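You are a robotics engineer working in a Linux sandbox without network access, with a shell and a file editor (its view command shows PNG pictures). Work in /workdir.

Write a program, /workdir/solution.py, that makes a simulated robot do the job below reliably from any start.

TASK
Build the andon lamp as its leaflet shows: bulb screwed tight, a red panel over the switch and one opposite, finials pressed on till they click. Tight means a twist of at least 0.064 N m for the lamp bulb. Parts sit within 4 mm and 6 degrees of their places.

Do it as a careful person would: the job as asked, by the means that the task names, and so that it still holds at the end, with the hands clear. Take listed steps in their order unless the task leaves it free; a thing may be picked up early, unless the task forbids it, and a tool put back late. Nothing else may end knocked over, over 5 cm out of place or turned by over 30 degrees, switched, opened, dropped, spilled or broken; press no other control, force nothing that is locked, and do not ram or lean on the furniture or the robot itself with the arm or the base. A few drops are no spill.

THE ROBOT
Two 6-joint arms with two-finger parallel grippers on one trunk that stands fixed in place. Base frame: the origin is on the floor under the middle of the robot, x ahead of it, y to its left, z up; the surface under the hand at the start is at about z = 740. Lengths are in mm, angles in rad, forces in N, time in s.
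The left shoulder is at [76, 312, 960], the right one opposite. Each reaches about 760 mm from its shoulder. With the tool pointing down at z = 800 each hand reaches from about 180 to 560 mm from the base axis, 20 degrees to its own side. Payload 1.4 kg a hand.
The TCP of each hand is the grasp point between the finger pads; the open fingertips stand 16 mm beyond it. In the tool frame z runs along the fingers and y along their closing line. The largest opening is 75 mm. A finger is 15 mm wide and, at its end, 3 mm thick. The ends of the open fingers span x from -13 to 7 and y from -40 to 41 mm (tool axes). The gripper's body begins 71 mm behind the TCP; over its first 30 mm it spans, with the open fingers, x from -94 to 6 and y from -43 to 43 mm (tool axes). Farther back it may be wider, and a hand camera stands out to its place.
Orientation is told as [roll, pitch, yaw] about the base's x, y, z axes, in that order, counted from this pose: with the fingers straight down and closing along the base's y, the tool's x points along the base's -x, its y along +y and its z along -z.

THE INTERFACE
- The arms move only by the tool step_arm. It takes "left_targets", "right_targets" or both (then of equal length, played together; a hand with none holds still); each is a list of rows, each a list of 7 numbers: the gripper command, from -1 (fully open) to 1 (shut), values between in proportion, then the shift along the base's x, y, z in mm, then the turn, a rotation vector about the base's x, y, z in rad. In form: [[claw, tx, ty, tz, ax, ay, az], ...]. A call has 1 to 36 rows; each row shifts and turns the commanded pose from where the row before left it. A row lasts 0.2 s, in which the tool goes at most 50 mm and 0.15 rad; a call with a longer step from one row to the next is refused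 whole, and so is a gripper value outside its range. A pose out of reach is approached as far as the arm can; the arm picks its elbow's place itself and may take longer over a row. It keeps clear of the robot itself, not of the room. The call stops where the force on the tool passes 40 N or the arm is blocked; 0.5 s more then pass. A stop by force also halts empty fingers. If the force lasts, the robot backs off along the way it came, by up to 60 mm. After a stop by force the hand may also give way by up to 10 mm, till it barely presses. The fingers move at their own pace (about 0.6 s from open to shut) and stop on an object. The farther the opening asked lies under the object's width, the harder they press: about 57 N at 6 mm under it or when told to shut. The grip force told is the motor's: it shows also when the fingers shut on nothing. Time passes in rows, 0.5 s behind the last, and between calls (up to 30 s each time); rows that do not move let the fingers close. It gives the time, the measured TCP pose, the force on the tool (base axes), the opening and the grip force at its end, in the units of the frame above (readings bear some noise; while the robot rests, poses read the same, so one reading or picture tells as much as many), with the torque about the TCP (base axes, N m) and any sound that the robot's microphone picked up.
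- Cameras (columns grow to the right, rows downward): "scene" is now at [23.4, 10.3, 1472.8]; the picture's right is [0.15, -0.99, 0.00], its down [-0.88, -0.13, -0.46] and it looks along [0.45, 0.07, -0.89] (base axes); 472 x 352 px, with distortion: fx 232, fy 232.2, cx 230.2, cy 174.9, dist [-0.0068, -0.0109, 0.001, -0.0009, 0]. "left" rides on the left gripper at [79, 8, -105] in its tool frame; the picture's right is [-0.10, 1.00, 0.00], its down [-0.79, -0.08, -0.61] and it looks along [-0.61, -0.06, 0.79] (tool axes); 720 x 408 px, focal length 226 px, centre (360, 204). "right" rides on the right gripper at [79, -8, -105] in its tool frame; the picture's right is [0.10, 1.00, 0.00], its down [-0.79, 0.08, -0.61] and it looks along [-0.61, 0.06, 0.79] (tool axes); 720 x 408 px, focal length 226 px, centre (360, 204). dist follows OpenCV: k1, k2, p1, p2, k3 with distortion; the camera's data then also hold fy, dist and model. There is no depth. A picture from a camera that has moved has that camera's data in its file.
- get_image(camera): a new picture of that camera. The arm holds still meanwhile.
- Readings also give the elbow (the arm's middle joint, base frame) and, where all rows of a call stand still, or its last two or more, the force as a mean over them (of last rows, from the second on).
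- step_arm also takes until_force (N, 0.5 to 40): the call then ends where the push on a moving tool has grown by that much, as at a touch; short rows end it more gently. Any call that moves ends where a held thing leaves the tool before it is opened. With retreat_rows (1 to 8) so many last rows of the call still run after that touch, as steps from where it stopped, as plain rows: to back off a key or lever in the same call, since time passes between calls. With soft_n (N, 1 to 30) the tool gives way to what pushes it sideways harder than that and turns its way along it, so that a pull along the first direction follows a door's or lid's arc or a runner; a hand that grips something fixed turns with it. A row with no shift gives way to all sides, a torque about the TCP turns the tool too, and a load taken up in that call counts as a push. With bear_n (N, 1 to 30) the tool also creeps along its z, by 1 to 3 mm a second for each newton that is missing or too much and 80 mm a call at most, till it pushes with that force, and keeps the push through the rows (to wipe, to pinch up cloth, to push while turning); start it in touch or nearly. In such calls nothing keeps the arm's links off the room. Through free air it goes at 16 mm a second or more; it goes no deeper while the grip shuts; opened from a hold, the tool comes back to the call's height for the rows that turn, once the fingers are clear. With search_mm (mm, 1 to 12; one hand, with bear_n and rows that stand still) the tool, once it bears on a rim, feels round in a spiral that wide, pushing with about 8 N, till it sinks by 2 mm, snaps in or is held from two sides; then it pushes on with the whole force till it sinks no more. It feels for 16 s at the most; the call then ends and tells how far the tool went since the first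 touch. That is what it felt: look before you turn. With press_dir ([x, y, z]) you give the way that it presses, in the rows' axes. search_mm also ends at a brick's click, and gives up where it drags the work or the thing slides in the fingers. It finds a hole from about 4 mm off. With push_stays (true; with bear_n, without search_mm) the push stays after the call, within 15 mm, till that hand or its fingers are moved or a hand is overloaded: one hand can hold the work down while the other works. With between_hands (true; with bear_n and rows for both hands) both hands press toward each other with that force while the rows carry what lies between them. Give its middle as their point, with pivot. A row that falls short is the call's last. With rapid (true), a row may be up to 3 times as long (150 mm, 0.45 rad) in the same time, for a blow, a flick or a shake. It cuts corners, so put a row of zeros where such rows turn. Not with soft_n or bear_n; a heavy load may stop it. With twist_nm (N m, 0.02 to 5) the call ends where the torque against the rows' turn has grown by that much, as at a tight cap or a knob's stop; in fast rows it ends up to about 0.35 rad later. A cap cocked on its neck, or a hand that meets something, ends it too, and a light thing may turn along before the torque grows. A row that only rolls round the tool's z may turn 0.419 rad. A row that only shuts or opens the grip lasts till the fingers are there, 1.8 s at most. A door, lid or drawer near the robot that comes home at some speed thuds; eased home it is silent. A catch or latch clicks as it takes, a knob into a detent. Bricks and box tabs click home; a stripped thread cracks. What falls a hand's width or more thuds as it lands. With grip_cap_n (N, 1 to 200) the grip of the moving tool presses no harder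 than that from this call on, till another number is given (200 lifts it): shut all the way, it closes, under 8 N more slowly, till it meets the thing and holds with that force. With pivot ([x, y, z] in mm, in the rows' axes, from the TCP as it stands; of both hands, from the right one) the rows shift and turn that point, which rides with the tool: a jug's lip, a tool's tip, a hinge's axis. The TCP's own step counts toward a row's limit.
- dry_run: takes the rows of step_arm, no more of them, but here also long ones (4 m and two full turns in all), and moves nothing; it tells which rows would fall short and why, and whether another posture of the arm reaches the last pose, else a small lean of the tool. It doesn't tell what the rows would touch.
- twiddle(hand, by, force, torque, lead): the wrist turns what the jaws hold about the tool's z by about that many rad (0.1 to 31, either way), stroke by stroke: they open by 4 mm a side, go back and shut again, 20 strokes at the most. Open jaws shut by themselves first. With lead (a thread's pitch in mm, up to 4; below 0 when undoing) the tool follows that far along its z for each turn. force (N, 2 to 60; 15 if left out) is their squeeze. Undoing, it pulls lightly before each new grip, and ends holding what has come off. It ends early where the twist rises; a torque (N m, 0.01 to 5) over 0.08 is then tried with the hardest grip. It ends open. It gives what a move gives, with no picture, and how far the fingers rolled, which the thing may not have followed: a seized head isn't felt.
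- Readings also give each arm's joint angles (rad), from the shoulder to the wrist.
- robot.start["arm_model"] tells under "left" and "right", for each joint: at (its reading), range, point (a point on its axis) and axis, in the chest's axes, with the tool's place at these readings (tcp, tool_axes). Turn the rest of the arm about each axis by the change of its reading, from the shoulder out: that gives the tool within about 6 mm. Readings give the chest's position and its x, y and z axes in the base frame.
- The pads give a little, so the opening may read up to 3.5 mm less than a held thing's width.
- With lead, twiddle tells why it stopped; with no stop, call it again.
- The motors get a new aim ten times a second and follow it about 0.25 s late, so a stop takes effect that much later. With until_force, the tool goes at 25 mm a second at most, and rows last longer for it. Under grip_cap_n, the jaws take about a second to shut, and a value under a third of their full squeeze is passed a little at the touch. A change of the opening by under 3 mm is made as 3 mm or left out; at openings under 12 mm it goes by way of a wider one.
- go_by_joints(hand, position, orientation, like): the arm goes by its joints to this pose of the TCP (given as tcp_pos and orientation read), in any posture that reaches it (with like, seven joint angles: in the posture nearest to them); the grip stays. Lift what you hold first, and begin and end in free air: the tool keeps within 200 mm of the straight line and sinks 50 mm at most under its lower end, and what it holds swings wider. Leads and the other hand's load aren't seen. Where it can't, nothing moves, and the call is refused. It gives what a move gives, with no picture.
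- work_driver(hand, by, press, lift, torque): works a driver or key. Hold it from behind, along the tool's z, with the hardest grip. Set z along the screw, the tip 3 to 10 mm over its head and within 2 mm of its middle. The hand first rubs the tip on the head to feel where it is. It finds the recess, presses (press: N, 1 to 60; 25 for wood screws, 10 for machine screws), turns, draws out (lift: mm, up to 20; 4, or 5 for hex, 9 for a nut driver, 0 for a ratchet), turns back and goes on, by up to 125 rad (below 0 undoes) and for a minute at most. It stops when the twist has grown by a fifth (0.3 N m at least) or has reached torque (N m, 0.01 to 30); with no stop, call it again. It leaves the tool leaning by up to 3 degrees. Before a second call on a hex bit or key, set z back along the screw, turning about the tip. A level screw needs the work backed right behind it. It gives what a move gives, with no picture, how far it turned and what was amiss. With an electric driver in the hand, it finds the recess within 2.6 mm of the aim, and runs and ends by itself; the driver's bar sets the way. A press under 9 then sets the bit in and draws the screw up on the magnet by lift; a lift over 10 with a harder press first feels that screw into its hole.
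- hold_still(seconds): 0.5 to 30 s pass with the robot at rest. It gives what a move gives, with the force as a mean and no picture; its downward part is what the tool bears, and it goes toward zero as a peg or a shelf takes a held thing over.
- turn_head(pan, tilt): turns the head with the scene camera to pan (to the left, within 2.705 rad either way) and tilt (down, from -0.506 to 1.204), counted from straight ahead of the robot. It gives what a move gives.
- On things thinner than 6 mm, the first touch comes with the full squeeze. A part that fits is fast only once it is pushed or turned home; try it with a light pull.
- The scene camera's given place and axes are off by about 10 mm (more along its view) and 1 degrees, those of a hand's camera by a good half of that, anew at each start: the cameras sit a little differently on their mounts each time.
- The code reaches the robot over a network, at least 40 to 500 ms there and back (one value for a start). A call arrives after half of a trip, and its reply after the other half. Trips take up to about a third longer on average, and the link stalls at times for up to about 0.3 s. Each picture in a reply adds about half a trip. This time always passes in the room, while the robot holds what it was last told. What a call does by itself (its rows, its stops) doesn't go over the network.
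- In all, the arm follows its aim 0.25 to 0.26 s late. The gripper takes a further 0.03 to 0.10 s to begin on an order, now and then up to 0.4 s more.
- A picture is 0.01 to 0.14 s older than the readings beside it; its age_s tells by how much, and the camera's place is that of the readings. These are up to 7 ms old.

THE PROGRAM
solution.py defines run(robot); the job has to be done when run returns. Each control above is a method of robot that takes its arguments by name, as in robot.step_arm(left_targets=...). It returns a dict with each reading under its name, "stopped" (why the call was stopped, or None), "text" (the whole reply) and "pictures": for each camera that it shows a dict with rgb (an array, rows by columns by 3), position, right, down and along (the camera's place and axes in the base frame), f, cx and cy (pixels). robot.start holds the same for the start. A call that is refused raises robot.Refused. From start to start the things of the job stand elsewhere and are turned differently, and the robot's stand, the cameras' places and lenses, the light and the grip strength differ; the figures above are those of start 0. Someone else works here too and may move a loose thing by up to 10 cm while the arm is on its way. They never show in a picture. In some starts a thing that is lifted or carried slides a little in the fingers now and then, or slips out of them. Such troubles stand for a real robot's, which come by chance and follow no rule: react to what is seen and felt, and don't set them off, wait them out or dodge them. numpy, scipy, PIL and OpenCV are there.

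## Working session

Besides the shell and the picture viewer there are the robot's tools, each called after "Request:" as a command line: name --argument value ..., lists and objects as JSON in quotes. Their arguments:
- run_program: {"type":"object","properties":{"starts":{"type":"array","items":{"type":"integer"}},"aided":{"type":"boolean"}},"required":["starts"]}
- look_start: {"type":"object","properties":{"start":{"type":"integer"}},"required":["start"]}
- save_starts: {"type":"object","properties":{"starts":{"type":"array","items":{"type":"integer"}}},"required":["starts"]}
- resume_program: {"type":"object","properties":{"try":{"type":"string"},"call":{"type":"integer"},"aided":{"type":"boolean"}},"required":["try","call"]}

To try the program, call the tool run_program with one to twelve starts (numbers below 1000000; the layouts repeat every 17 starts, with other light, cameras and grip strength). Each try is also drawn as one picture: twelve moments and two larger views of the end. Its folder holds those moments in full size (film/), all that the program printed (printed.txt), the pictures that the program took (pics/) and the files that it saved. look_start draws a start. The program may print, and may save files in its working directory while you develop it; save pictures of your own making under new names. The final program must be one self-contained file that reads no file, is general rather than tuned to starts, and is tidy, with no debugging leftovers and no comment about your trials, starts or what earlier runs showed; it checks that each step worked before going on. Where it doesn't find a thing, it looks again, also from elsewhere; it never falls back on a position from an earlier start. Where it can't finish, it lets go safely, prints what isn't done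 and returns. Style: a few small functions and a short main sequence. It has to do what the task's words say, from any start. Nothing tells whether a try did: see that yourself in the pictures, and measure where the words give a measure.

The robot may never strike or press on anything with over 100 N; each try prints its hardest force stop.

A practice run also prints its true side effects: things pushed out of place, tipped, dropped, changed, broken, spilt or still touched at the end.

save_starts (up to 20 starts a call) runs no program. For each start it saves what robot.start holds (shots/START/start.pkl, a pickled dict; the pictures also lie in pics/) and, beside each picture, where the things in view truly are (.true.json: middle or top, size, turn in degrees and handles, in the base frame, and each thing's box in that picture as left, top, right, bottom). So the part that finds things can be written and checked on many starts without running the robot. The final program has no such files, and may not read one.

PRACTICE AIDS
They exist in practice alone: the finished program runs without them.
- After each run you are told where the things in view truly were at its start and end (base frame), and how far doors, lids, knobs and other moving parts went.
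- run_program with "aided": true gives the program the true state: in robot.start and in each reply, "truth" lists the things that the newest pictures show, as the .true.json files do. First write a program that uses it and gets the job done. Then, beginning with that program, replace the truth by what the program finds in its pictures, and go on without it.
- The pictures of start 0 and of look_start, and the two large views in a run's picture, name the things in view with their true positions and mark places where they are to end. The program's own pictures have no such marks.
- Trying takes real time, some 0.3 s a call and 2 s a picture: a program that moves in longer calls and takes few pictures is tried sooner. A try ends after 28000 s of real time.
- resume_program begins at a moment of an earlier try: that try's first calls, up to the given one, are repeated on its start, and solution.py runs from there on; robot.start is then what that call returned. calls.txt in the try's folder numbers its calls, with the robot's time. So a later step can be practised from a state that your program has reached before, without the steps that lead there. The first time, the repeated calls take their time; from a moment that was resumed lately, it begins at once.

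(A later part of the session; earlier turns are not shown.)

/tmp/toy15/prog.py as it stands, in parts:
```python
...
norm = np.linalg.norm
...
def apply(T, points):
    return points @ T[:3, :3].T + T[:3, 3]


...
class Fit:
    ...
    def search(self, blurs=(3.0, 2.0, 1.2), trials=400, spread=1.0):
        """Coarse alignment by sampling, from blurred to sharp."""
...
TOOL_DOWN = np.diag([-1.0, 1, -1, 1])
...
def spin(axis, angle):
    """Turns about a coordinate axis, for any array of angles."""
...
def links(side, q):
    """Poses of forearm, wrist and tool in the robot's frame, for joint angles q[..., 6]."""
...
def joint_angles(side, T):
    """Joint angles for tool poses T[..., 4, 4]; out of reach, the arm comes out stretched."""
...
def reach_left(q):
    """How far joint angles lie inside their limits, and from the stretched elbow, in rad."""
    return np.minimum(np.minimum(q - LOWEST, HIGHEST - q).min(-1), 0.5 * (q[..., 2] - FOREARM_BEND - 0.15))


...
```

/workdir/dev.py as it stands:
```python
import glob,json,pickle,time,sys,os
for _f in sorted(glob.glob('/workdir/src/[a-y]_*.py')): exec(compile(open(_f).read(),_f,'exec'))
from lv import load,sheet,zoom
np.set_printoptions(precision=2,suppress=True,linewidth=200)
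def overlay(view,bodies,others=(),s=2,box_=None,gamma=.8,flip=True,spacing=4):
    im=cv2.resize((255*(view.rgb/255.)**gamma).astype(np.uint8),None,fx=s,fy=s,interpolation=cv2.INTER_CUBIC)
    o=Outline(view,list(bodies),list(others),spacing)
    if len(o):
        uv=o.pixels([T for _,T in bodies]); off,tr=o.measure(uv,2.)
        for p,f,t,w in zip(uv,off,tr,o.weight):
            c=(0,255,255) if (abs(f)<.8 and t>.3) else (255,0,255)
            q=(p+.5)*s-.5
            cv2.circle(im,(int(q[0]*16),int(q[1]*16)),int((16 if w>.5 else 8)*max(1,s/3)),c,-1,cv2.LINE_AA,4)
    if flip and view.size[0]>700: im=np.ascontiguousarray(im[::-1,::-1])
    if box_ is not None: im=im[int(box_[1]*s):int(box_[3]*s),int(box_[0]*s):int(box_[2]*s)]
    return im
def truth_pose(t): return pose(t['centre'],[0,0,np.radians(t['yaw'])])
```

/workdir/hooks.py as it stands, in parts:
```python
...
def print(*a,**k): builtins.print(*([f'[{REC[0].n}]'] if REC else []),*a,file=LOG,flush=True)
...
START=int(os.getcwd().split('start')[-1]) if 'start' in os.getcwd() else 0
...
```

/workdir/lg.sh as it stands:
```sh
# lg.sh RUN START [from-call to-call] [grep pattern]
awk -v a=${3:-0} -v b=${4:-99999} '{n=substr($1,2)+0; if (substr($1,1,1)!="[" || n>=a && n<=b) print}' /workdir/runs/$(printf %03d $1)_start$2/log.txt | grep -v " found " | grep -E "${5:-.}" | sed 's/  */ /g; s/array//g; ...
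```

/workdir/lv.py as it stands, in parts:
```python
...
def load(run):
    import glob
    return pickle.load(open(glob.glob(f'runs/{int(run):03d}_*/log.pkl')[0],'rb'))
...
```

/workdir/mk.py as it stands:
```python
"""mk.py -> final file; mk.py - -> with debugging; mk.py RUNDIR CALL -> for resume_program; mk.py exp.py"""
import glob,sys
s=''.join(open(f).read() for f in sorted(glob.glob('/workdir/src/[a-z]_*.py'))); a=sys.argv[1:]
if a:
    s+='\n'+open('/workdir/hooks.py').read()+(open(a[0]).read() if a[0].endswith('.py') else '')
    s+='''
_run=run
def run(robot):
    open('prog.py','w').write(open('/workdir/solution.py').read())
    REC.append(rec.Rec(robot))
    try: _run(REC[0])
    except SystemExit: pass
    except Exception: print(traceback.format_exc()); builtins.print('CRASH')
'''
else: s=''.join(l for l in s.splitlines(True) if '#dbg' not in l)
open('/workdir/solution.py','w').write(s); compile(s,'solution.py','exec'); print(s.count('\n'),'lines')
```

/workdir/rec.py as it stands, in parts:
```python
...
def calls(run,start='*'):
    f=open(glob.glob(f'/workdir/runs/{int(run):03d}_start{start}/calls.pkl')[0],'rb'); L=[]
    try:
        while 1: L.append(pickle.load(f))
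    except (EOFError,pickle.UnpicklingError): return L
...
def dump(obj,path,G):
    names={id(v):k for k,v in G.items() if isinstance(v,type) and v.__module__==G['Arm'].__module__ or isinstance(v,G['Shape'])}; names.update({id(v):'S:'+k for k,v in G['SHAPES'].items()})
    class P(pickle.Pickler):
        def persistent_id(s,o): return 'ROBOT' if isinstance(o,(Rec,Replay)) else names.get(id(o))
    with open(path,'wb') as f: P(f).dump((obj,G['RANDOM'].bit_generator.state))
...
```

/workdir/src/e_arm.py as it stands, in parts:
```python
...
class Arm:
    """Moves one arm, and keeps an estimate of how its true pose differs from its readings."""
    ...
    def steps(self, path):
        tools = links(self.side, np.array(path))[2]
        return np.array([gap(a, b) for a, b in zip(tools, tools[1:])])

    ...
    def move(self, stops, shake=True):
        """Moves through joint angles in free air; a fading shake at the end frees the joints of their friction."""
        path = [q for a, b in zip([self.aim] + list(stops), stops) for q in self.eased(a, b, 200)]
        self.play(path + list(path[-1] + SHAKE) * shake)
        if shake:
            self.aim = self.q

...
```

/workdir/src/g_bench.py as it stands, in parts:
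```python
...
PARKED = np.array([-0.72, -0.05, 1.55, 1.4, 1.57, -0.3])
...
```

```bash
cd /workdir && ./lg.sh 18 11 86 | head -60; echo; W=170 ./lg.sh 19 11 0 999 '==|setb| in |down|check|press|Error|over'
```

```text
[86] in [-4 -1.4 -11.5 -6.5 24.1 10.4] [-0.5 -1.8 1.5] [0 -3 0]
[87] down [-1.2 -0.4 2 -2.4 1.6 5.1] 0.5 [-1.5 -0.2 0.4] [-6 8 -1] 
[88] down [-1.2 0 0.1 -5.5 5.2 4.8] 5.5 [-0.4 2 6.1] [-9 7 -4] 
[92] check 0.65 0.18 252 [-0 0.1 -0 -0.1 -0.1 0.2] 0.22 231 [-1.6 -2.5 -3.8 -148 -136.4 5.5] (([0.7, 1.1, 0.3]), 169.0, 0)
[92] == post [55 55] call 92 t=339 cpu=32
[92] stroke left 2.356194490192345 -1.0
[99] turned 8.0 -0.01 [-1.3 -1 -1.6 2.6 35 20.7] 31.0 [1.3 -2.3 5] [-7 -5 5] 
[102] open [0.5 0.4 -0.5 -26.8 16.5 -2352.3]
[104] bulb [1.1 -0.5 1.3] (([1., 0., 78]), 34.0, 0) (([1., 0., 45]), -90.0, 0)
[107] turned 11.3 -0.01 [-0.3 0.8 -3 3.4 11.2 10.9] 31.0 [4.1 -2.4 5.2] [3 5 5] 
[110] open [-0.6 0.1 -2.5 -9.7 6.9 -2352.4]
[112] bulb [1 -0.3 0.4] (([0., 0., 77]), -100.0, 0) (([0., 0., 45]), -91.0, 0)
[115] turned 12.0 -0.04 [-0.5 -0.1 -3.4 3.6 1.9 8.6] 31.0 [2 -1.8 4.5] [1 12 3] 
[118] open [-1.9 1.3 -4 -8.8 5.9 -2359.9]
[120] bulb [1 -0.4 1.6] (([0., 0., 76]), 125.0, 0) (([0., 0., 45]), -90.0, 0)
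[123] turned 11.7 -0.05 [-1.5 -0.4 -7.2 6.6 18.4 15.5] 31.0 [2.6 -2.9 5.3] [-2 8 3] 
[126] open [-1.7 0.4 -5.3 -11.2 15.1 -2357.2]
[128] bulb [0.9 -0.1 0.8] (([0., 0., 75]), -9.0, 0) (([0., 0., 45]), -91.0, 0)
[131] turned 5.9 -0.04 [-1.4 -1.4 -3.1 0 16.5 18.1] 31.0 [1.9 -1.3 4.6] [-8 -1 0] 
[134] open [-1.5 -0.4 -1 -4.6 -0.3 -2356.5]
[136] bulb [1.4 -0.5 0.4] (([0., 0., 74]), -145.0, 0) (([0., 0., 45]), -91.0, 0)
[139] turned 11.6 -0.01 [-1.8 -1 -4.9 2 14.7 13.7] 31.0 [2.9 -3 5.3] [-3 9 4] 
[142] open [-2.1 1.6 -3.5 -13.9 14.1 -2354.4]
[144] bulb [1.1 -0.7 1.6] (([1., 1., 73]), 80.0, 0) (([1., 1., 45]), -90.0, 0)
[147] turned 11.5 0.0 [-2.3 -0.5 -4.4 2.6 17.3 10.3] 31.0 [1.8 -1.3 4.8] [-3 -1 8] 
[150] open [-1.2 -1.7 -2.1 -6.1 1.9 -2360.2]
[152] bulb [1.7 -0.5 -1.1] (([0., 0., 72]), -55.0, 0) (([0., 0., 45]), -91.0, 0)
[155] stop the left arm was stopped: stopped in row 27 (left hand): the torque grew by the amount asked; the commanded pose is now the measured one 0.03 [-1.9 1.5 -5.3 -23.1 8.5 -2279.9] [-1.1 -0.1 -0.5] [-1 -3 1] stoppe
[157] open [-2.2 1.7 -9.4 -24.7 11.5 -2283.6]
[159] bulb [1.5 -0.2 -1.1] (([0., 1., 71]), 174.0, 0) (([0., 1., 45]), -90.0, 0)
[162] stop the left arm was stopped: stopped in row 3 (left hand): the torque grew by the amount asked; the commanded pose is now the measured one 0.05 [-0.4 -1.4 2.5 1 -0.2 -70.9] [3.7 -1.8 0.4] [3 13 2] stopped in row 
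[164] open [0 -1.4 -0 4.9 -0.5 -71.7]
[166] bulb [1.4 0 -0.6] (([0., 0., 71]), 171.0, 0) (([0., 0., 45]), -89.0, 0)
[169] stop the left arm was stopped: stopped in row 3 (left hand): the torque grew by the amount asked; the commanded pose is now the measured one 0.0 [-1.1 -0.7 -1.5 -9.5 6.8 -37.3] [4.2 -4.2 2.8] [10 4 -6] stopped in r
[171] open [-1.6 1.4 -5.4 -7.3 6.4 -42.2]
[173] bulb [1.8 -0.3 -1.4] (([0., 0., 71]), 171.0, 0) (([0., 0., 45]), -89.0, 0)
[176] stop the left arm was stopped: stopped in row 3 (left hand): the torque grew by the amount asked; the commanded pose is now the measured one -0.01 [-1.3 -0.5 -1.1 -10.3 9.5 -41.2] [3.1 -2.1 0.8] [4 -6 -5] stopped i
[178] open [-1.9 1.1 -1.6 -4.9 7 -44.1]
[180] bulb [1.3 -0.3 -0.5] (([0., 0., 71]), 171.0, 0) (([0., 0., 45]), -89.0, 0)
[183] turned 5.0 0.0 [1.2 -2.6 -6.8 -11.4 7.1 22.5] 31.3 [-6.2 2.9 1.4] [1 -6 13] 
[186] open [-0.4 0.2 -4.1 -1 7.7 -798.7]
[188] bulb [1.9 -0.7 -1.8] (([0., 0., 71]), 168.0, 0) (([0., 0., 45]), -91.0, 0)
[191] turned 15.4 0.08 [-0.4 -3.4 -5.2 -14.6 5.5 38.1] 31.0 [-2.4 1 2.3] [1 6 25] 
[194] open [-2.2 1.5 -7.2 -0.4 14.1 -801.1]
[196] bulb [1.4 -0.6 -1.5] (([0., 0., 71]), 168.0, 0) (([0., 0., 45]), -91.0, 0)
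[199] turned 22.7 0.0 [6.1 -7.9 -1.2 -30.8 -22.6 23.3] 28.4 [-0.4 -0.5 4.5] [0 11 12] 
[202] open [2.3 -0.9 1.2 -0.1 -6.8 -801]
[204] bulb [1.5 0 -3] (([0., 0., 71]), 168.0, 0) (([0., 0., 45]), -91.0, 0)

[195] == red panel [55 0] call 195 t=753 cpu=1
[205] over 0.7 [13 -0.3 1.6 2.1 -3.4 4.9] lamp [-1.8 0.7 16.4] seat [0.1 -0.2] [0.0, 0.69] (([-0.2, -1.7, 0.2]), -89.0, 0)
[207] over 0.69 [1.1 -1.1 -0.3 -4.2 1.6 6.6] lamp [-1.6 0.7 16.9] seat [0.4 -0.5] [0.0, 0.74] (([-0.6, -1.2, 0.3]), -89.0, 0)
[210] in [-0.4 0.9 -21.6 17.4 24.6 0.8] [3.5 -1.9 1.4] [6 1 4]
[211] down [-0.9 1.5 38.5 10.4 9.8 -1.8] 0.5 [-0.1 -0.2 1] [1 1 0] 
[212] down [-1.7 0.1 19.4 1.7 12.5 -2.6] 0.5 [-3 1.3 -0.8] [-4 -8 -4] 
[213] down [-2.1 -0.4 0.1 0.7 5.9 -6.5] 0.5 [1.5 -0.3 0.3] [-2 4 -2] 
[217] check 0.62 0.38 9 [0 0 0 0 0 -0] 0.0 6 [-2.5 -2.7 7 -179.7 65.4 -0.2] (([-0.8, -0.6, 0.7]), -89.0, 0)
[217] == red panel [-55 0] call 217 t=817 cpu=8
[226] over 0.68 [-14.8 -0.9 -0 3.3 1.9 5.9] lamp [-1.6 1 15.8] seat [0.1 -0.1] [0.0, 0.83] (([-0.4, -2 , 0.6]), -89.0, 0)
[228] over 0.67 [-1.6 1 1 -1.8 -1.5 2.7] lamp [-1.6 1 15.6] seat [0.2 -0.2] [0.0, 0.57] (([-0.3, -0.9, -0.4]), -89.0, 0)
[230] in [-0.7 0.5 -6.3 -10.3 -0.1 -6.4] [-1.9 1.5 -1.9] [-2 -4 -3]
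[231] down [-0.9 0.9 44.3 4.8 2.1 -5.3] 0.5 [0.6 -0.3 0.1] [2 -2 1] 
[232] down [-1.1 -0.6 30.2 -4.2 4.7 -6.6] 0.5 [-0.2 -0.3 0.6] [-4 0 0] 
[233] down [-0.7 0.5 17.1 -0.3 0.8 -5.1] 0.5 [-1.1 1.3 0.1] [-3 -3 -2] 
[234] down [-1 0.3 3.4 -5.4 0.4 -4.3] 0.5 [-1.2 1.1 -0.4] [-6 -5 3] 
[235] down [-0.8 -0.5 0.4 -4.1 0.3 -4.4] 0.5 [0.6 -0.1 1.2] [1 5 0] 
[239] check 0.57 0.63 54 [-0.2 -0 0 -0.2 -1.8 -7.3] 0.17 81 [-1.2 -0.6 0.9 -33.5 -125.5 -27.6] (([-0.4, -1.3, 0.7]), -89.0, 0)
[239] == cream panel [0 55] call 239 t=883 cpu=14
[247] over 0.69 [1.6 15.1 1 -5.2 -0.2 6.9] lamp [-1.8 1.2 16.4] seat [0.1 -0.2] [0.79, 0.61] (([1.2, 0.1, 0.6]), 0.0, 0)
[249] over 0.65 [-0.6 -0.9 -0.4 -1.2 -4.3 -3.6] lamp [-1.8 1.2 16.6] seat [0.1 -0.3] [0.68, 0.66] (([1.1, 0.2, 0.2]), 1.0, 0)
[251] in [0 0 -5.3 0.3 -16.7 0.2] [-2.2 0.9 -2.5] [0 2 -2]
[253] setback: the cream panel does not go in
[255] over 0.7 [-0.7 14.1 -2 5.5 5.7 5.3] lamp [-1.6 0.9 18.1] seat [0.4 -0] [0.79, 0.56] (([0.5, 0.2, 0.6]), 1.0, 1)
[257] over 0.67 [1.1 0.8 2.3 -6.5 -9.8 2] lamp [-1.6 1 18.9] seat [0.3 0] [0.8, 0.55] (([0.4, -0.2, -0.1]), 1.0, 0)
[259] in [0.8 -0.3 -5.6 -6.8 -14.7 3.6] [-3.9 2.9 -3.6] [-4 -9 0]
[260] down [-0.2 0.3 44.2 -0.7 1.2 0.3] 0.5 [-0.8 0 -1.5] [-3 -1 -3] 
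[261] down [-0.2 -0.1 29.5 -0.8 -2.8 -1.9] 0.5 [-0.7 0.7 -0.5] [-2 -1 1] 
[262] down [-0.6 -0 15 -2.2 -0.7 1.4] 0.5 [1 -0.8 0.9] [3 2 0] 
[263] down [-0.8 0.1 2.1 -2 0.3 3.5] 0.5 [0.8 -1 0] [0 5 1] 
[264] down [-0.7 -0.8 0.1 -5.6 -3.6 1.6] 0.5 [1.9 -0.7 1.6] [5 13 -2] 
[268] check 0.6 0.69 99 [0 -0.2 0.1 2.3 -0.2 -5.6] 0.65 78 [1.1 -0.4 6.7 -14.8 222.3 -37.2] (([1.8, -0.3, 0.7]), 1.0, 0)
[268] == cream panel [0 -55] call 268 t=967 cpu=23
[276] over 0.69 [0.8 -11.5 0.8 -8.5 -0.9 12.2] lamp [-1.9 0.4 20.6] seat [0.6 -0.4] [0.85, 0.0] (([2 , 0.5, 0.4]), 1.0, 1)
[278] over 0.63 [0.4 -1.6 1.5 -6.9 -3.4 3.3] lamp [-1.8 0.3 20.3] seat [0.6 -0.2] [0.43, 0.0] (([1.5, 0.2, 0.1]), 1.0, 1)
[280] in [-0.9 0.4 -3.1 -3.6 -12.9 -0.7] [-1.6 2.9 -0.8] [3 -1 3]
[282] setback: the cream panel does not go in
[284] over 0.69 [-0.1 -11.9 -0.9 9.8 2.7 -4.6] lamp [-1.9 0.9 18] seat [0.5 -0.3] [0.74, 0.0] (([1.4, -0.5, -0.3]), 1.0, 1)
[286] over 0.63 [1.4 -1.9 -0.6 -8.3 -2.2 6.9] lamp [-1.8 0.8 18.4] seat [0.6 -0.2] [0.51, 0.0] (([1.5, -0.4, -0]), 1.0, 1)
[289] in [-1.1 -0.4 -11.3 3 11.6 -2.2] [3.5 -4.8 2.5] [4 11 -8]
[290] down [-2.8 0.2 49.4 -3.1 1.5 -3.6] 0.5 [0.7 -2 0.7] [-3 2 2] 
[291] down [-3.4 1.1 32.6 -2.1 12.7 -3.5] 2.5 [0.9 -1.2 0.5] [-3 -9 -3] 
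[292] down [-3.2 1.2 15.8 -3.2 8.6 -1] 2.5 [0.2 0.7 0.3] [-2 -6 2] 
[293] down [-2.2 0.4 0.4 -2.9 4.5 -0.3] 2.5 [0.2 -0.8 1.9] [-4 -9 3] 
[297] check 0.62 0.48 39 [-0 0.1 -0 -1.1 -0.1 -1.2] 0.56 30 [-2.6 0.1 1.3 -15.1 -14.8 -26.7] (([-0.5, 0.3, 0.7]), 1.0, 0)
[297] == plain rail [0 55] call 297 t=1050 cpu=31
[306] over 0.61 [-2.4 1.1 2.2 -1.6 5.5 0.8] lamp [-1.5 1 18] seat [0.2 -0.1] [0.87, 0.49] (([-0.1, 0.2, 0.8]), 1.0, 1)
[308] in [0.1 1 -10.8 3.8 2.3 0.9] [-4 2.4 -3.2] [-4 -4 1]
[309] down [-0.5 0.5 2.4 2 6.4 -0.2] 0.5 [2 0.1 -0.8] [4 2 0] 
[310] down [-0.2 0.7 0.1 -7.2 -2.2 -0.1] 0.5 [0.7 -0.7 1.2] [-1 2 0] 
[314] check 0.61 0.77 305 [0.2 0.2 -0.1 -0.1 1.3 1.9] 0.77 303 [0.1 0.4 -0.1 24.6 5.1 1.9] (([-0.3, 0.9, 1.1]), 1.0, 0)
[314] == plain rail [0 -55] call 314 t=1099 cpu=37
[321] over 0.6 [-0.5 -2.2 3.3 -10.1 -7 7.8] lamp [-2 1.1 14.7] seat [0.7 -0.5] [0.0, 0.5] (([0.1, 0.1, 0.9]), 1.0, 1)
[323] in [0.1 -1.6 -9.7 2.5 2.3 -3.2] [2.4 -1.7 1.7] [6 5 -3]
[324] down [-0.3 0.5 6.9 3 8.4 -4.4] 0.5 [4.9 -5.4 1.6] [5 9 0] 
[325] down [-0.2 -0.4 0.6 1.1 0.4 0.9] 0.5 [1.1 -1.7 0.8] [6 0 3] 
[326] down [-0.1 -0.4 0.5 0.9 0.4 -1.1] 0.5 [0.4 0.1 0] [3 -2 -3] 
[327] down [-0.8 -0.5 -0.2 -0.3 3.4 -4.4] 3.5 [3.5 -3.4 5.4] [9 20 -2] 
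[331] check 0.57 0.87 309 [-0.5 -0.4 -0.3 0.4 -3.8 -6.6] 0.84 319 [-0.8 -0.3 -0 11 -2.6 -7.6] (([-1 , -0.5, 1.1]), 1.0, 0)
[331] == lipped rail [55 0] call 331 t=1152 cpu=43
[339] over 0.61 [-0.3 -0.4 1.7 3.4 -6.3 4.3] lamp [-1.7 1 14.9] seat [0.8 0.2] [0.64, 0.8] (([-0.3, -0.4, 1.8]), 91.0, 0)
[342] in [1.2 0.2 -6.9 -3.2 -1.3 1.5] [-1.4 0.5 -0.9] [1 0 2]
[343] down [1.1 1.3 0.6 -0.9 -1.7 -2.6] 0.5 [4.3 -1.8 2] [8 4 2] 
[344] down [0.4 0.5 0.8 -3.2 0.4 0.6] 0.5 [-4.4 1.1 -2.1] [-3 -8 -3] 
[345] down [-0.4 0.8 -0.3 -2.1 2.9 -0.7] 3.5 [1.5 -0.8 2.9] [-3 9 0] 
[349] check 0.62 0.84 292 [0.2 0.4 -0.3 -2.6 0.5 -1.4] 0.83 280 [0.1 1.8 0.5 1 24.6 -1.9] (([0.3, 0.1, 1.6]), 91.0, 0)
[349] == lipped rail [-55 0] call 349 t=1206 cpu=50
[357] over 0.58 [1 0.1 2.9 -10.8 -6.1 -0.1] lamp [-2 1.1 13.5] seat [0.3 -0.5] [0.35, 0.54] (([-0.3, 0.2, 1]), -88.0, 1)
[360] in [-0 1.2 -6.7 -2.2 -3.2 -2.4] [-0.6 0 -0.3] [1 -5 -2]
[361] down [-0 0.5 0.4 -2.1 -3.2 -3.4] 0.5 [0.1 0.4 0] [1 0 -3] 
[365] check 0.55 0.76 438 [0.9 0.6 -0.1 -2.8 1.4 -9.5] 0.77 429 [1 0.7 0.1 -5.6 -6.9 -9.1] (([1.1, 0.3, 1.6]), -89.0, 0)
[365] == finial [55 55] call 365 t=1252 cpu=56
[373] setback: the fingers missed the finial
[381] setback: the fingers missed the finial
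[389] setback: the fingers missed the finial
[391] setback: the finial is not where it was
[392] setback: the left arm was stopped: it fell short
[393] setback: the left arm was stopped: it fell short
[393] == finial [55 -55] call 393 t=1320 cpu=83
[403] over 0.74 [-1.7 1.7 5 9.1 -9.6 5.3] lamp [-1.7 1.3 16.1] seat [1.2 -0] [0.0] (([-182 , 2.5, -198]), -115.0, 0)
[405] in [-0.6 2.3 -7.2 11.6 -2.6 -0.9] [-4.9 -1.7 -0.2] [0 -5 -3]
[406] press 6 [-1.1 -0.5 0.5 -5.7 3.8 -3.8] [-1.5 -0.7 3.4] 14.8 
[407] press 10 [-1.5 -1.3 -0.8 -7.6 -0.7 0.7] [-0.5 -0.3 9.8] 14.8 
[408] press 14 [-1.6 -1.9 -2 -10.7 4.3 -5.4] [-0.3 -0.1 13.8] 14.8 
[409] press 18 [-2.3 -1.8 -3.9 -15 9.1 -3.5] [0.7 -0.3 19] 14.8 heard: snap
[413] check 0.74 0.13 112 [-0.1 -0 -0 0 -0 0] 0.81 109 [-1 2 3.6 22.3 1.6 1.5] (([-180.4, 3 , -181.5]), -115.0, 0)
[413] == finial [-55 55] call 413 t=1384 cpu=94
[422] setback: the fingers missed the finial
[430] setback: the fingers missed the finial
[438] setback: the fingers missed the finial
[446] setback: the fingers missed the finial
[454] setback: the fingers missed the finial
[462] setback: the fingers missed the finial
[462] == finial [-55 -55] call 462 t=1483 cpu=119
[466] setback: the left arm was stopped: it fell short
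[474] setback: the fingers missed the finial
[482] setback: the fingers missed the finial
[490] setback: the fingers missed the finial
[498] setback: the fingers missed the finial
[506] setback: the fingers missed the finial
```

```bash
cd /workdir; W=170 ./lg.sh 19 11 365 422; ./lg.sh 19 11 462 474; sed -n '390,393p;464,467p' runs/019_start11/calls.txt; python -c "
import rec
C=rec.calls(19,11)
for n in (392,466):
  c=C[n-195]; print(c[0],len(c[1].get('left_targets',[])),c[2]['text'][:900])
"
```

```text
[365] check 0.55 0.76 438 [0.9 0.6 -0.1 -2.8 1.4 -9.5] 0.77 429 [1 0.7 0.1 -5.6 -6.9 -9.1] (([1.1, 0.3, 1.6]), -89.0, 0)
[365] == finial [55 55] call 365 t=1252 cpu=56
[365] left 2.1 [-189.9 127.6 9.3] to [51.9 58.6 190.5] [20 20]
[367] seen 0.68 0.76 0.34 0 True [0.1 0.7 -0.2 0.2 0.3 -35.6]
[369] at grasp [10.5 -53.5 59.8 -112.1 14.5 133.7] [0.9 -2.9 -0.3]
[370] shut 0.0 15.6 45.0 [10.5 -53.5 59.8 -112.1 14.5 133.7] [0.4 -1.3 -0.5]
[373] setback: the fingers missed the finial
[373] left 2.1 [-176.8 -12.1 9.2] to [52.4 58 190.5] [20 20]
[375] seen 0.78 0.56 0.19 0 True [-0.4 -2.1 -0.1 0.2 -0.1 74.9]
[377] at grasp [-5 17.4 67.9 -57.1 -9.2 -85.7] [0.3 3 1.2]
[378] shut 0.0 15.6 45.5 [-5 17.4 67.9 -57.1 -9.2 -85.7] [-1.1 2.8 0.7]
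[381] setback: the fingers missed the finial
[381] left 2.1 [-177.2 -14.2 9.1] to [52.6 57.8 190.5] [20 20]
[383] seen 0.82 0.67 0.29 0 True [0.1 2.6 -0 -0.1 -0.1 1.8]
[385] at grasp [-13 -4.4 70.2 -31.8 0.2 217.6] [0.8 0.5 1.6]
[386] shut 0.0 15.6 45.8 [-13 -4.4 70.2 -31.8 0.2 217.6] [0.3 0.1 1.5]
[389] setback: the fingers missed the finial
[389] left 2.1 [-177.1 -11.6 9.1] to [52.7 57.7 190.5] [20 20]
[391] setback: the finial is not where it was
[391] left 2.1 [-189.9 128.3 9.1] to [52.7 57.7 190.5] [20 20]
[392] setback: the left arm was stopped: it fell short
[392] left 2.1 [-189.9 128.3 9.1] to [52.7 57.7 190.5] [20 20]
[393] setback: the left arm was stopped: it fell short
[393] == finial [55 -55] call 393 t=1320 cpu=83
[393] right 3.3 [-60.9 -332 9.1] to [55.3 -52.8 190.5] [30 30]
[396] seen 0.5 0.88 0.46 0 True [-0.3 -0.3 0.1 0.1 0 115.6]
[398] at grasp [0.3 -0.9 -0.3 -2 0.5 -2.1] [-0.6 -0.9 -0.5]
[399] shut 14.8 15.6 59.6 [0.3 -0.9 -0.3 -2 0.5 -2.1] [-0.6 -0.6 0.1]
[403] grasp 0.6 0.5 133 [-0.4 0 -0.5 0.1 0.1 0.1] [0.3 0.1 -1.5 1.6 4.7 1.7]
[403] over 0.74 [-1.7 1.7 5 9.1 -9.6 5.3] lamp [-1.7 1.3 16.1] seat [1.2 -0] [0.0] (([-182 , 2.5, -198]), -115.0, 0)
[404] near [0.5 -0.1 2.5 1.7 -5 1.9] [0 0 0]
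[405] in [-0.6 2.3 -7.2 11.6 -2.6 -0.9] [-4.9 -1.7 -0.2] [0 -5 -3]
[406] press 6 [-1.1 -0.5 0.5 -5.7 3.8 -3.8] [-1.5 -0.7 3.4] 14.8 
[407] press 10 [-1.5 -1.3 -0.8 -7.6 -0.7 0.7] [-0.5 -0.3 9.8] 14.8 
[408] press 14 [-1.6 -1.9 -2 -10.7 4.3 -5.4] [-0.3 -0.1 13.8] 14.8 
[409] press 18 [-2.3 -1.8 -3.9 -15 9.1 -3.5] [0.7 -0.3 19] 14.8 heard: snap
[413] check 0.74 0.13 112 [-0.1 -0 -0 0 -0 0] 0.81 109 [-1 2 3.6 22.3 1.6 1.5] (([-180.4, 3 , -181.5]), -115.0, 0)
[413] == finial [-55 55] call 413 t=1384 cpu=94
[413] left 1.9 [-189.9 128.3 9.1] to [-57.2 54.2 190.5] [10 10]
[416] seen 0.59 0.82 0.3 0 True [-0.4 -0.4 -0 0 -0.4 -107.7]
[418] at grasp [5.5 1.6 26.9 -6.4 -4.1 -2] [0.5 0.6 1.4]
[419] shut 0.0 15.6 46.0 [5.5 1.6 26.9 -6.4 -4.1 -2] [0.3 0.5 0.2]
[422] setback: the fingers missed the finial
[422] left 2.0 [-190.3 127.9 9] to [-58.1 54.7 190.5] [10 10]
[462] setback: the fingers missed the finial
[462] == finial [-55 -55] call 462 t=1483 cpu=119
[462] left 2.4 [-190.1 127.9 9.1] to [-54.8 -55.8 190.5] [20 20]
[464] seen 0.74 0.73 0.35 0 True [0 0.2 0 -0 -0.1 55.5]
[466] setback: the left arm was stopped: it fell short
[466] left 2.4 [-190.1 128.1 9.1] to [-54.8 -55.7 190.5] [20 20]
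[468] seen 0.74 0.63 0.3 0 True [-0.2 -0 -0 -0 0.1 -48.3]
[470] at grasp [-7.9 -10.6 65.4 -34.1 73.9 -80.6] [-0.5 0.6 1.5]
[471] shut 0.0 15.6 46.5 [-7.9 -10.6 65.4 -34.1 73.9 -80.6] [0.6 -0.1 1.3]
[474] setback: the fingers missed the finial
[474] left 2.4 [-190.2 128.1 9.1] to [-54.8 -55.8 190.5] [20 20]
390 1311.1 s step_arm
391 1311.4 s get_image
392 1317.6 s step_arm
393 1320.5 s step_arm
464 1486.7 s get_image
465 1490.0 s step_arm
466 1491.1 s step_arm
467 1493.4 s step_arm
step_arm 20 time: 1317.6
left_tcp_pos: [249.8, 76.9, 817.3]
left_orientation: [0.06, 0.305, -2.0]
left_ft_force: [1.6, -3.9, -0.6]
left_torque: [0.01, 0.03, 0.03]
left_grip_width: 29.2
left_gripper_force: 0.1
left_joint angles: [1.131, 0.503, 0.0, 1.974, 0.82, 1.841, -0.857]
left_elbow: [123.0, 167.0, 1191.1]
left hand out of reach, approached as far as the arm can: row 8 (row 8: the arm would meet the robot's body; short by 16.0 mm and 0.122 rad)
right_tcp_pos: [250.7, -482.8, 1060.5]
right_orientation: [-0.068, -0.232, -0.41]
right_ft_force: [0.1, -0.1, 0.2]
right_torque: [0.01, -0.02, -0.01]
right_grip_width: 31.3
right_gripper_force: 0.0
right_joint angles: [-0.717, -0.044, 0.0, 1.531, 1.414, 1.566, -0.298]
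right_elbow: [66.1, -305.8, 1224.0]
left joints allow a turn about the tool's z of: [0.0, -3.142]
chest position: [-0.0, 0.0, 959.9]
chest axes: [[1.0, 0.0, 0.0], [0.0, 1.0, 0.0], [0.0, 0.0, 
step_arm 15 time: 1491.1
left_tcp_pos: [236.1, 139.8, 846.5]
left_orientation: [0.052, 0.327, -2.595]
left_ft_force: [1.1, 0.8, 0.9]
left_torque: [0.05, 0.04, -0.03]
left_grip_width: 29.2
left_gripper_force: 0.0
left_joint angles: [1.15, 0.023, 0.0, 2.477, 0.63, 1.901, -1.457]
left_elbow: [70.8, 276.1, 1224.0]
left hand out of reach, approached as far as the arm can: row 1 (row 1: the arm would meet the robot's body; short by 4.0 mm and 0.017 rad)
right_tcp_pos: [252.5, -481.5, 1057.9]
right_orientation: [-0.061, -0.229, -0.415]
right_ft_force: [0.9, -0.7, -0.2]
right_torque: [0.01, -0.01, -0.01]
right_grip_width: 28.8
right_gripper_force: 0.0
right_joint angles: [-0.712, -0.042, 0.0, 1.541, 1.407, 1.564, -0.29]
right_elbow: [66.8, -306.0, 1224.0]
left joints allow a turn about the tool's z of: [0.524, 0.0]
chest position: [-0.0, 0.0, 959.9]
chest axes: [[1.0, 0.0, 0.0], [0.0, 1.0, 0.0], [0.0, 0.0, 
```

View /workdir/runs/019_start11/film.png

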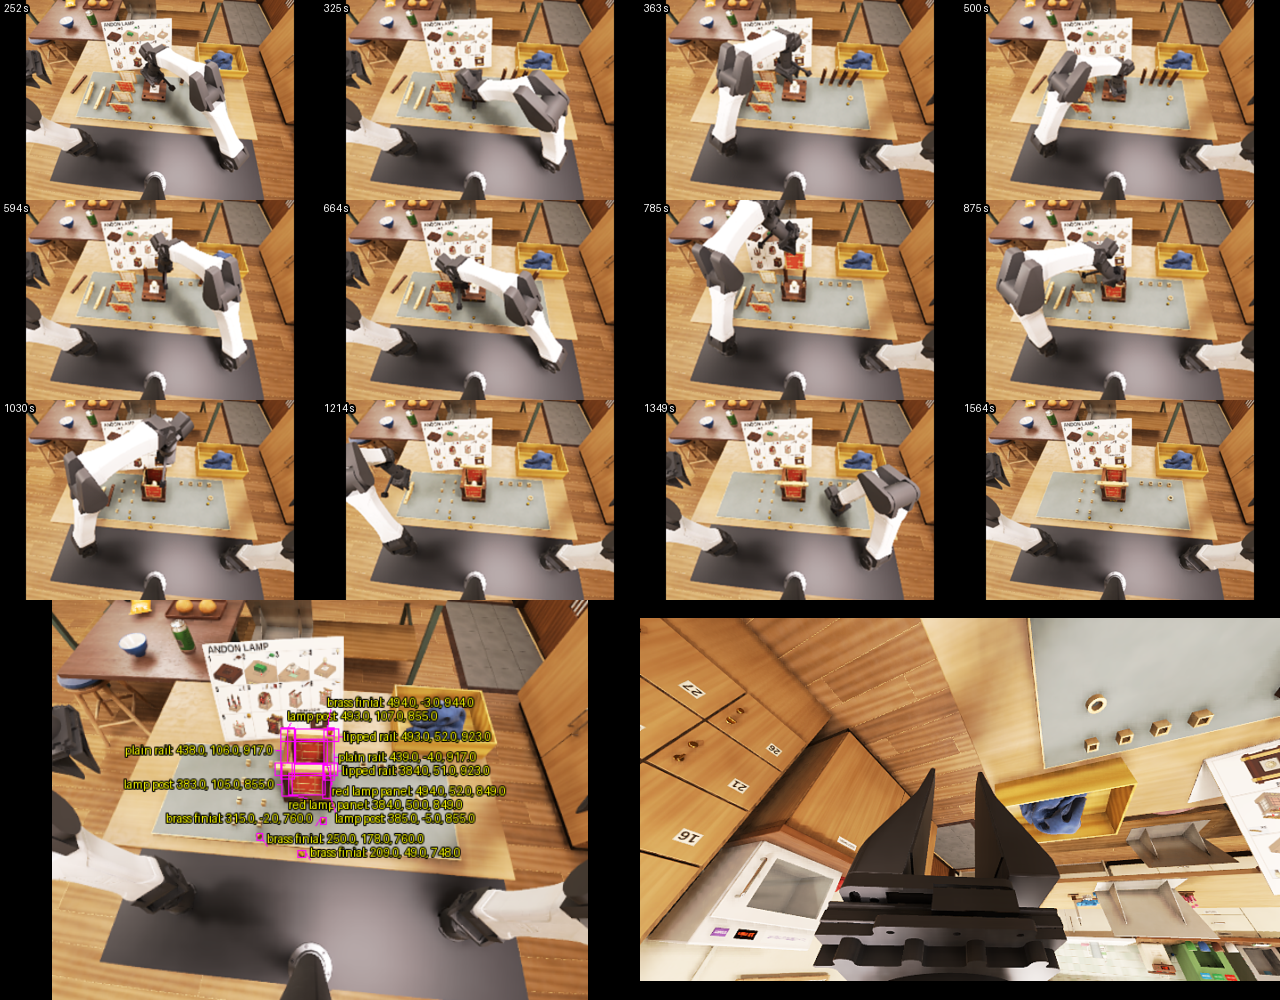

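```bash
cd /workdir && cat > x3.py <<'E'

def run(robot):
    import pickle,re
    rng=np.random.default_rng(START); out=[]
    arms=[Arm(robot,'left'),Arm(robot,'right')]
    for a in arms: a.move([PARKED])
    for k in range(500):
        a=arms[k%2]
        while 1:
            T=spin(2,rng.uniform(-np.pi,np.pi))@spin(1,rng.normal(0,.45))@spin(0,rng.normal(0,.35))@TOOL_DOWN
            T[:3,3]=[rng.uniform(130,400),a.side*rng.uniform(-250,650),rng.uniform(750,1050) if k%4<2 else rng.uniform(750,830)]
            q=joint_angles(a.side,T)
            if reach_left(q)>0.03: break
        mid=np.array([q[0]*.5,.3,1.5,1.2,1.57,q[5]*.5])
        path=np.r_[np.linspace(a.aim,mid,6),np.linspace(mid,q,25)[1:]]
        try: r=robot.r.dry_run(**{a.name+'_targets':[[0.,*map(float,s)] for s in a.steps(path)]})
        except robot.Refused as e: print(e); continue
        out.append((a.side,path,r['text']))
        if k<12: print(r['text'][:500])
    pickle.dump(out,open('dry.pkl','wb'))
E
python mk.py x3.py
```

```text
1972 lines
```

Request:
run_program --starts '[11,15]' --aided true

```text
start 11: the program ran to its end; ended at 164 s after 502 calls; force stops 0; side effects: none; picture: runs/020_start11/film.png
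truly, at the start (base frame, mm): battery pack middle [271.0, -151.0, 759.0], turned 92.0 degrees; bulb holder middle [405.0, -161.0, 766.0], turned -37.0 degrees; lamp post middle [515.0, -120.0, 839.0], turned -90.0 degrees; red lamp panel middle [283.0, 220.0, 813.0], turned -90.0 degrees; plain rail middle [390.0, 325.0, 756.0], turned 0.0 degrees; lamp post middle [515.0, -180.0, 839.0], turned -90.0 degrees; cream lamp panel middle [353.0, 220.0, 813.0], turned -90.0 degrees; plain rail middle [461.0, 563.0, 745.0], turned -18.0 degrees; lamp post middle [515.0, -240.0, 839.0], turned -90.0 degrees; red lamp panel middle [423.0, 220.0, 813.0], turned -90.0 degrees; lipped rail middle [360.0, 380.0, 762.0], turned 174.0 degrees; lamp post middle [515.0, -300.0, 839.0], turned -90.0 degrees; cream lamp panel middle [493.0, 220.0, 813.0], turned -90.0 degrees; lipped rail middle [390.0, 460.0, 762.0], turned 0.0 degrees; lamp bulb middle [459.0, -338.0, 767.0], turned 66.0 degrees; brass finial middle [263.0, 38.0, 760.0], turned -116.0 degrees
truly, at the end (base frame, mm): battery pack middle [271.0, -151.0, 759.0], turned 92.0 degrees; bulb holder middle [405.0, -161.0, 766.0], turned -37.0 degrees; lamp post middle [515.0, -120.0, 839.0], turned -90.0 degrees; red lamp panel middle [283.0, 220.0, 813.0], turned -90.0 degrees; plain rail middle [390.0, 325.0, 756.0], turned 0.0 degrees; lamp post middle [515.0, -180.0, 839.0], turned -90.0 degrees; cream lamp panel middle [353.0, 220.0, 813.0], turned -90.0 degrees; plain rail middle [461.0, 563.0, 745.0], turned -18.0 degrees; lamp post middle [515.0, -240.0, 839.0], turned -90.0 degrees; red lamp panel middle [423.0, 220.0, 813.0], turned -90.0 degrees; lipped rail middle [360.0, 380.0, 762.0], turned 174.0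 degrees; lamp post middle [515.0, -300.0, 839.0], turned -90.0 degrees; cream lamp panel middle [493.0, 220.0, 813.0], turned -90.0 degrees; lipped rail middle [390.0, 460.0, 762.0], turned 0.0 degrees; lamp bulb middle [459.0, -338.0, 767.0], turned 66.0 degrees; brass finial middle [263.0, 38.0, 760.0], turned -116.0 degrees

start 15: the program ran to its end; ended at 173 s after 502 calls; force stops 0; side effects: none; picture: runs/020_start15/film.png
truly, at the start (base frame, mm): battery pack middle [337.0, -113.0, 759.0], turned -64.0 degrees; bulb holder middle [242.0, -82.0, 766.0], turned -60.0 degrees; lamp post middle [515.0, -70.0, 839.0], turned -90.0 degrees; red lamp panel middle [283.0, 270.0, 813.0], turned -90.0 degrees; plain rail middle [390.0, 375.0, 756.0], turned 0.0 degrees; lamp post middle [515.0, -130.0, 839.0], turned -90.0 degrees; cream lamp panel middle [353.0, 270.0, 813.0], turned -90.0 degrees; plain rail middle [390.0, 420.0, 756.0], turned 0.0 degrees; lamp post middle [515.0, -190.0, 839.0], turned -90.0 degrees; red lamp panel middle [423.0, 270.0, 813.0], turned -90.0 degrees; lipped rail middle [509.0, 482.0, 762.0], turned 89.0 degrees; lamp post middle [515.0, -250.0, 839.0], turned -90.0 degrees; cream lamp panel middle [493.0, 270.0, 813.0], turned -90.0 degrees; lipped rail middle [388.0, 608.0, 751.0], turned -66.0 degrees; lamp bulb middle [255.0, -203.0, 767.0], turned -61.0 degrees; brass finial middle [265.0, 106.0, 760.0], turned 139.0 degrees
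truly, at the end (base frame, mm): battery pack middle [337.0, -113.0, 759.0], turned -64.0 degrees; bulb holder middle [242.0, -82.0, 766.0], turned -60.0 degrees; lamp post middle [515.0, -70.0, 839.0], turned -90.0 degrees; red lamp panel middle [283.0, 270.0, 813.0], turned -90.0 degrees; plain rail middle [390.0, 375.0, 756.0], turned 0.0 degrees; lamp post middle [515.0, -130.0, 839.0], turned -90.0 degrees; cream lamp panel middle [353.0, 270.0, 813.0], turned -90.0 degrees; plain rail middle [390.0, 420.0, 756.0], turned 0.0 degrees; lamp post middle [515.0, -190.0, 839.0], turned -90.0 degrees; red lamp panel middle [423.0, 270.0, 813.0], turned -90.0 degrees; lipped rail middle [509.0, 482.0, 762.0], turned 89.0 degrees; lamp post middle [515.0, -250.0, 839.0], turned -90.0 degrees; cream lamp panel middle [493.0, 270.0, 813.0], turned -90.0 degrees; lipped rail middle [388.0, 608.0, 751.0], turned -66.0 degrees; lamp bulb middle [255.0, -203.0, 767.0], turned -61.0 degrees; brass finial middle [265.0, 106.0, 760.0], turned 139.0 degrees
```

```bash
cd /workdir && head -30 runs/020_start11/log.txt | cut -c1-400; cat > t23.py <<'E'
from dev import *
import pickle,re,collections
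D=sum([pickle.load(open(f'runs/020_start{s}/dry.pkl','rb')) for s in (11,15)],[])
print(collections.Counter(re.sub(r'[\d.]+','',w) for _,_,t in D for w in set(re.findall(r'row \d+: ([^;)]*)',t))))
E
python t23.py
```

```text
[2] every row is in reach
[2] every row is in reach
[2] every row is in reach
[2] every row is in reach
[2] every row is in reach
[2] every row is in reach
[2] left hand would fall short: row 26, 27, 28, 29 (row 26: the arm would meet the robot's body; short by 11.0 mm and 0.07 rad; no clear posture reaches the last pose from here)
[2] every row is in reach
[2] left hand would fall short: row 27, 28, 29 (row 27: the arm would meet the robot's body; short by 12.0 mm and 0.035 rad; no clear posture reaches the last pose from here)
[2] every row is in reach
[2] every row is in reach
[2] every row is in reach
Counter({"the arm would meet the robot's body": 230})
```

```bash
cd /workdir && cat > t23.py <<'E'
from dev import *
import pickle,re,collections,pl
D=sum([pickle.load(open(f'runs/020_start{s}/dry.pkl','rb')) for s in (11,15)],[])
free=[];hit=[];last=[]
for side,path,t in D:
    m=re.search(r'\(row (\d+):',t)
    if m:
        k=int(m.group(1)); hit.append((side,path[k])); last.append((side,path[k-1])); free+= [(side,q) for q in path[4:k]]
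    else: free+=[(side,q) for q in path[4:]]
pickle.dump((free,hit,last),open('body.pkl','wb'))
def P(L):
    out=[]
    for s,q in L:
        f,w,t=links(s,q); out.append(np.r_[q,w[:3,3]*[1,s,1],t[:3,3]*[1,s,1],apply(t,np.array([79,0,-105]))*[1,s,1]])
    return np.array(out)
H=P(hit); F=P(free[::5])
np.set_printoptions(precision=2,suppress=True,linewidth=200)
print(np.percentile(H,[0,10,50,90,100],axis=0).round(2))
import cv2
im=np.full((800,1200,3),255,np.uint8)
for k,(i,j,lo,hi) in enumerate([(6,7,(-100,-250),(500,700)),(9,10,(0,-250),(500,700)),(12,13,(0,-250),(500,700)),(1,2,(-1.6,0),(2,3.1)),(2,3,(0,-1.6),(3.1,1.6)),(0,1,(-2.6,-1.6),(3,2))]):
    for A,c in ((F,(200,200,200)),(H,(0,0,255))):
        uv=(A[:,[i,j]]-lo)/(np.array(hi)-lo)*390
        for u,v in uv: cv2.circle(im,(int(u)+400*(k%3),int(395-v)+400*(k//3)),2,c,-1)
    cv2.putText(im,f'{i},{j} {lo} {hi}',(400*(k%3)+5,400*(k//3)+15),0,.5,(0,0,0))
cv2.imwrite('v/a.png',im)
E
python t23.py
```

```text
[[  -1.53   -0.86    0.64   -1.1     0.53   -1.87   47.86 -181.33  806.44  141.36 -229.98  725.06   41.38 -237.18  777.54]
 [  -0.92   -0.2     1.32    0.19    1.14   -1.44  151.35 -136.03  914.45  172.43 -125.92  775.23   98.85  -92.43  852.71]
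 [   0.9     0.38    2.3     0.69    1.64   -0.12  205.72  108.56  971.06  204.12  120.53  817.86  186.01  160.49  912.52]
 [   1.28    0.93    2.72    1.15    2.05    1.5   268.92  456.71 1016.44  264.24  429.18  855.43  283.66  421.96  964.67]
 [   1.6     1.33    2.93    1.4     2.68    1.91  335.76  568.56 1118.07  323.05  548.5   961.97  337.51  581.02 1070.42]]
```

View /workdir/v/a.png

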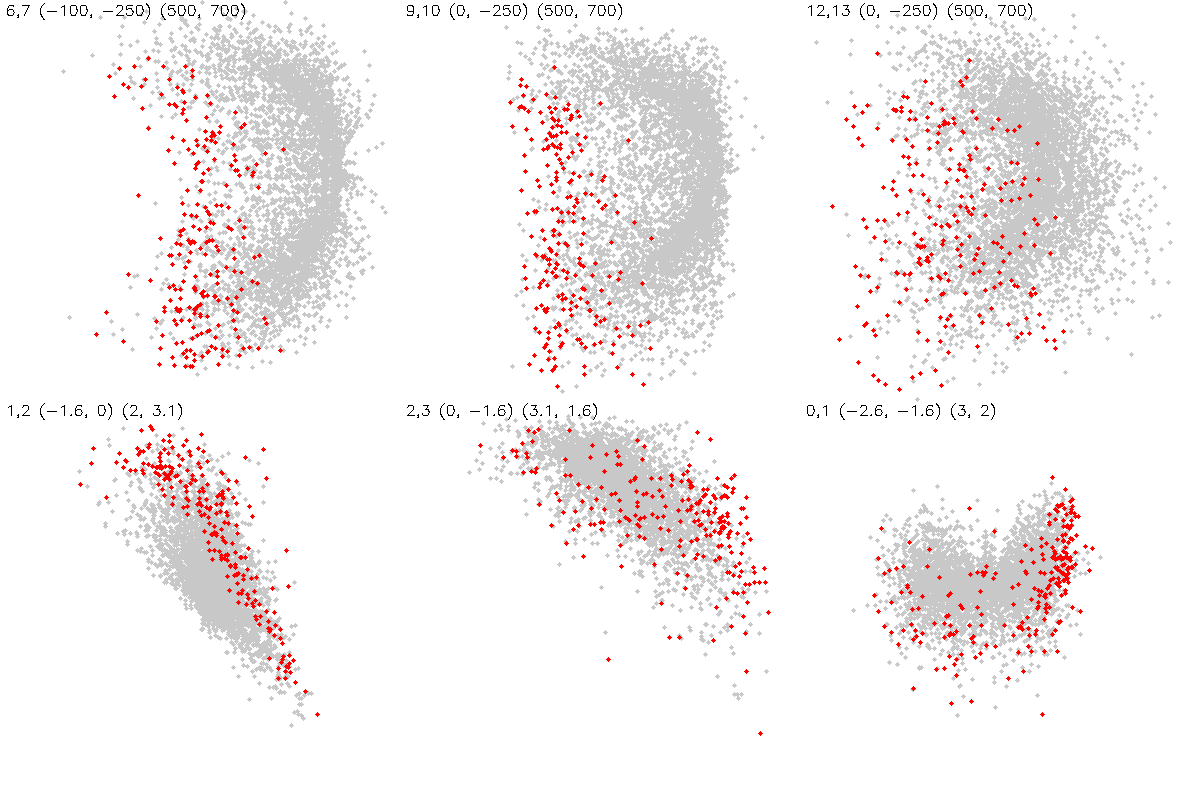

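```bash
cd /workdir && cat > t24.py <<'E'
from dev import *
import pickle
from scipy.optimize import minimize
free,hit,last=pickle.load(open('body.pkl','rb'))
def fr(L): return np.array([np.stack(links(s,q)) for s,q in L])
Hh,Ll,Ff=fr(hit),fr(last),fr(free); Ff=Ff[(Ff[:,2,0,3]<360)]
print(len(Hh),len(Ff))
def boxd(p,b): 
    o=np.stack([p[...,0]-b[0],abs(p[...,1])-b[1],p[...,2]-b[2]],-1); return norm(np.maximum(o,0),axis=-1)+np.minimum(o.max(-1),0)
def dist(A,x,each=False):
    S=x[3:].reshape(-1,4); p=A[:,2,None,:3,:3]@S[:,:3,None]; p=p[...,0]+A[:,2,None,:3,3]
    d=boxd(p,x[:3])-S[:,3]
    return d if each else d.min(1)
x0=np.r_[150,450,900, 0,0,0,30, -30,0,-50,50, -44,0,-110,50, 80,0,-110,40, -44,0,-170,50]
def loss(x): return np.log1p(np.maximum(dist(Hh,x)+1,0)/3).sum()+np.log1p(np.maximum(1-dist(Ff,x),0)/3).sum()+1e-4*((x-x0)**2).sum()
x=x0
for _ in range(3): x=minimize(loss,x,method='Powell').x
np.set_printoptions(precision=1,suppress=True,linewidth=200)
print(loss(x),x[:3],'\n',x[3:].reshape(-1,4)); d=dist(Hh,x); print((d>0).sum(),(dist(Ff,x)<0).sum(),np.sort(d)[-40:],np.sort(dist(Ff,x))[:20])
print(np.bincount(dist(Hh,x,1).argmin(1)))
for i in np.argsort(-d)[:14]: print(round(d[i]),hit[i][0],hit[i][1],Hh[i,2,:3,3],Hh[i,1,:3,3])
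E
python t24.py
```

```text
230 14346
130.7003090323681 [116.8 394.9 829.1] 
 [[ -12.5  -33.2  -30.6   78. ]
 [ -38.4   35.   -63.1   88. ]
 [ -82.7  -66.8  -55.8   48.5]
 [  -7.3   35.1  -10.8   67.2]
 [  54.1  -11.5 -131.8   78. ]]
58 44 [ 3.4  3.9  4.3  4.4  4.4  4.5  4.5  4.6  4.9  5.2  5.9  6.   6.1  6.2  6.8  7.8  7.9  8.4  8.6  8.7  9.5  9.5 11.3 11.4 11.5 12.8 13.2 13.6 14.8 15.  17.9 25.9 29.2 34.5 45.1 47.3 47.7 50.2 71.4
 75. ] [-22.  -14.7 -14.1 -12.5 -10.4  -9.4  -9.1  -8.2  -8.   -7.4  -7.   -6.6  -6.3  -6.3  -5.9  -5.3  -5.2  -4.4  -4.3  -4.2]
[87 42 24 49 28]
75 -1 [-1.  -0.6  2.4  1.4  1.3  0.4] [ 159.1 -333.2  962. ] [ 128.3 -398.6 1118.1]
71 -1 [ 0.9 -0.9  2.5  1.3  2.   1.2] [ 155.6 -248.3  944.3] [ 112.9 -236.4 1110.5]
50 -1 [-0.1 -0.1  2.5  0.8  1.4 -0.1] [ 221.9 -289.8  856.5] [ 262.1 -321.1 1020.8]
48 1 [ 0.5 -0.1  2.5  0.6  2.   0. ] [245.3 288.3 852. ] [ 240.2  210.7 1005.5]
47 -1 [-0.4 -0.4  2.6  0.6  1.7  0.2] [ 237.7 -377.3  863.4] [ 231.  -364.3 1034.8]
45 1 [-0.4 -0.8  2.6  1.   1.1 -0.7] [189.2 308.3 899.4] [ 160.   346.  1064.7]
35 -1 [ 1.3  1.1  1.7 -0.5  2.  -1.6] [312.2 224.2 762.3] [181.7 148.8 845.4]
29 1 [-0.2 -0.   2.5  0.8  1.5 -0.2] [204.1 323.8 832.4] [260.4 334.  994.6]
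26 1 [ 1.1  0.6  2.5 -0.3  2.5 -0.9] [323.  131.4 797.1] [184.7  60.3 870.7]
18 -1 [ 0.8  0.2  2.4  0.5  1.5 -1.5] [ 271.  -121.3  798. ] [ 236.1 -101.3  965.2]
15 -1 [ 1.3  1.   1.1  1.   1.8 -1.6] [271.9 149.  802.9] [198.7 166.5 957.6]
15 1 [1.1 0.8 1.5 0.6 2.1 1. ] [308.7 -79.8 794.4] [261.6 -90.3 959.5]
14 1 [ 1.   1.3  0.6  1.3  0.7 -0.1] [ 198.4 -160.9  803.8] [ 331.  -142.5  911.8]
13 1 [ 1.3  0.9  1.5  0.8  2.1 -1.6] [292.6 -83.7 781.6] [ 180.5 -123.2  906. ]
```

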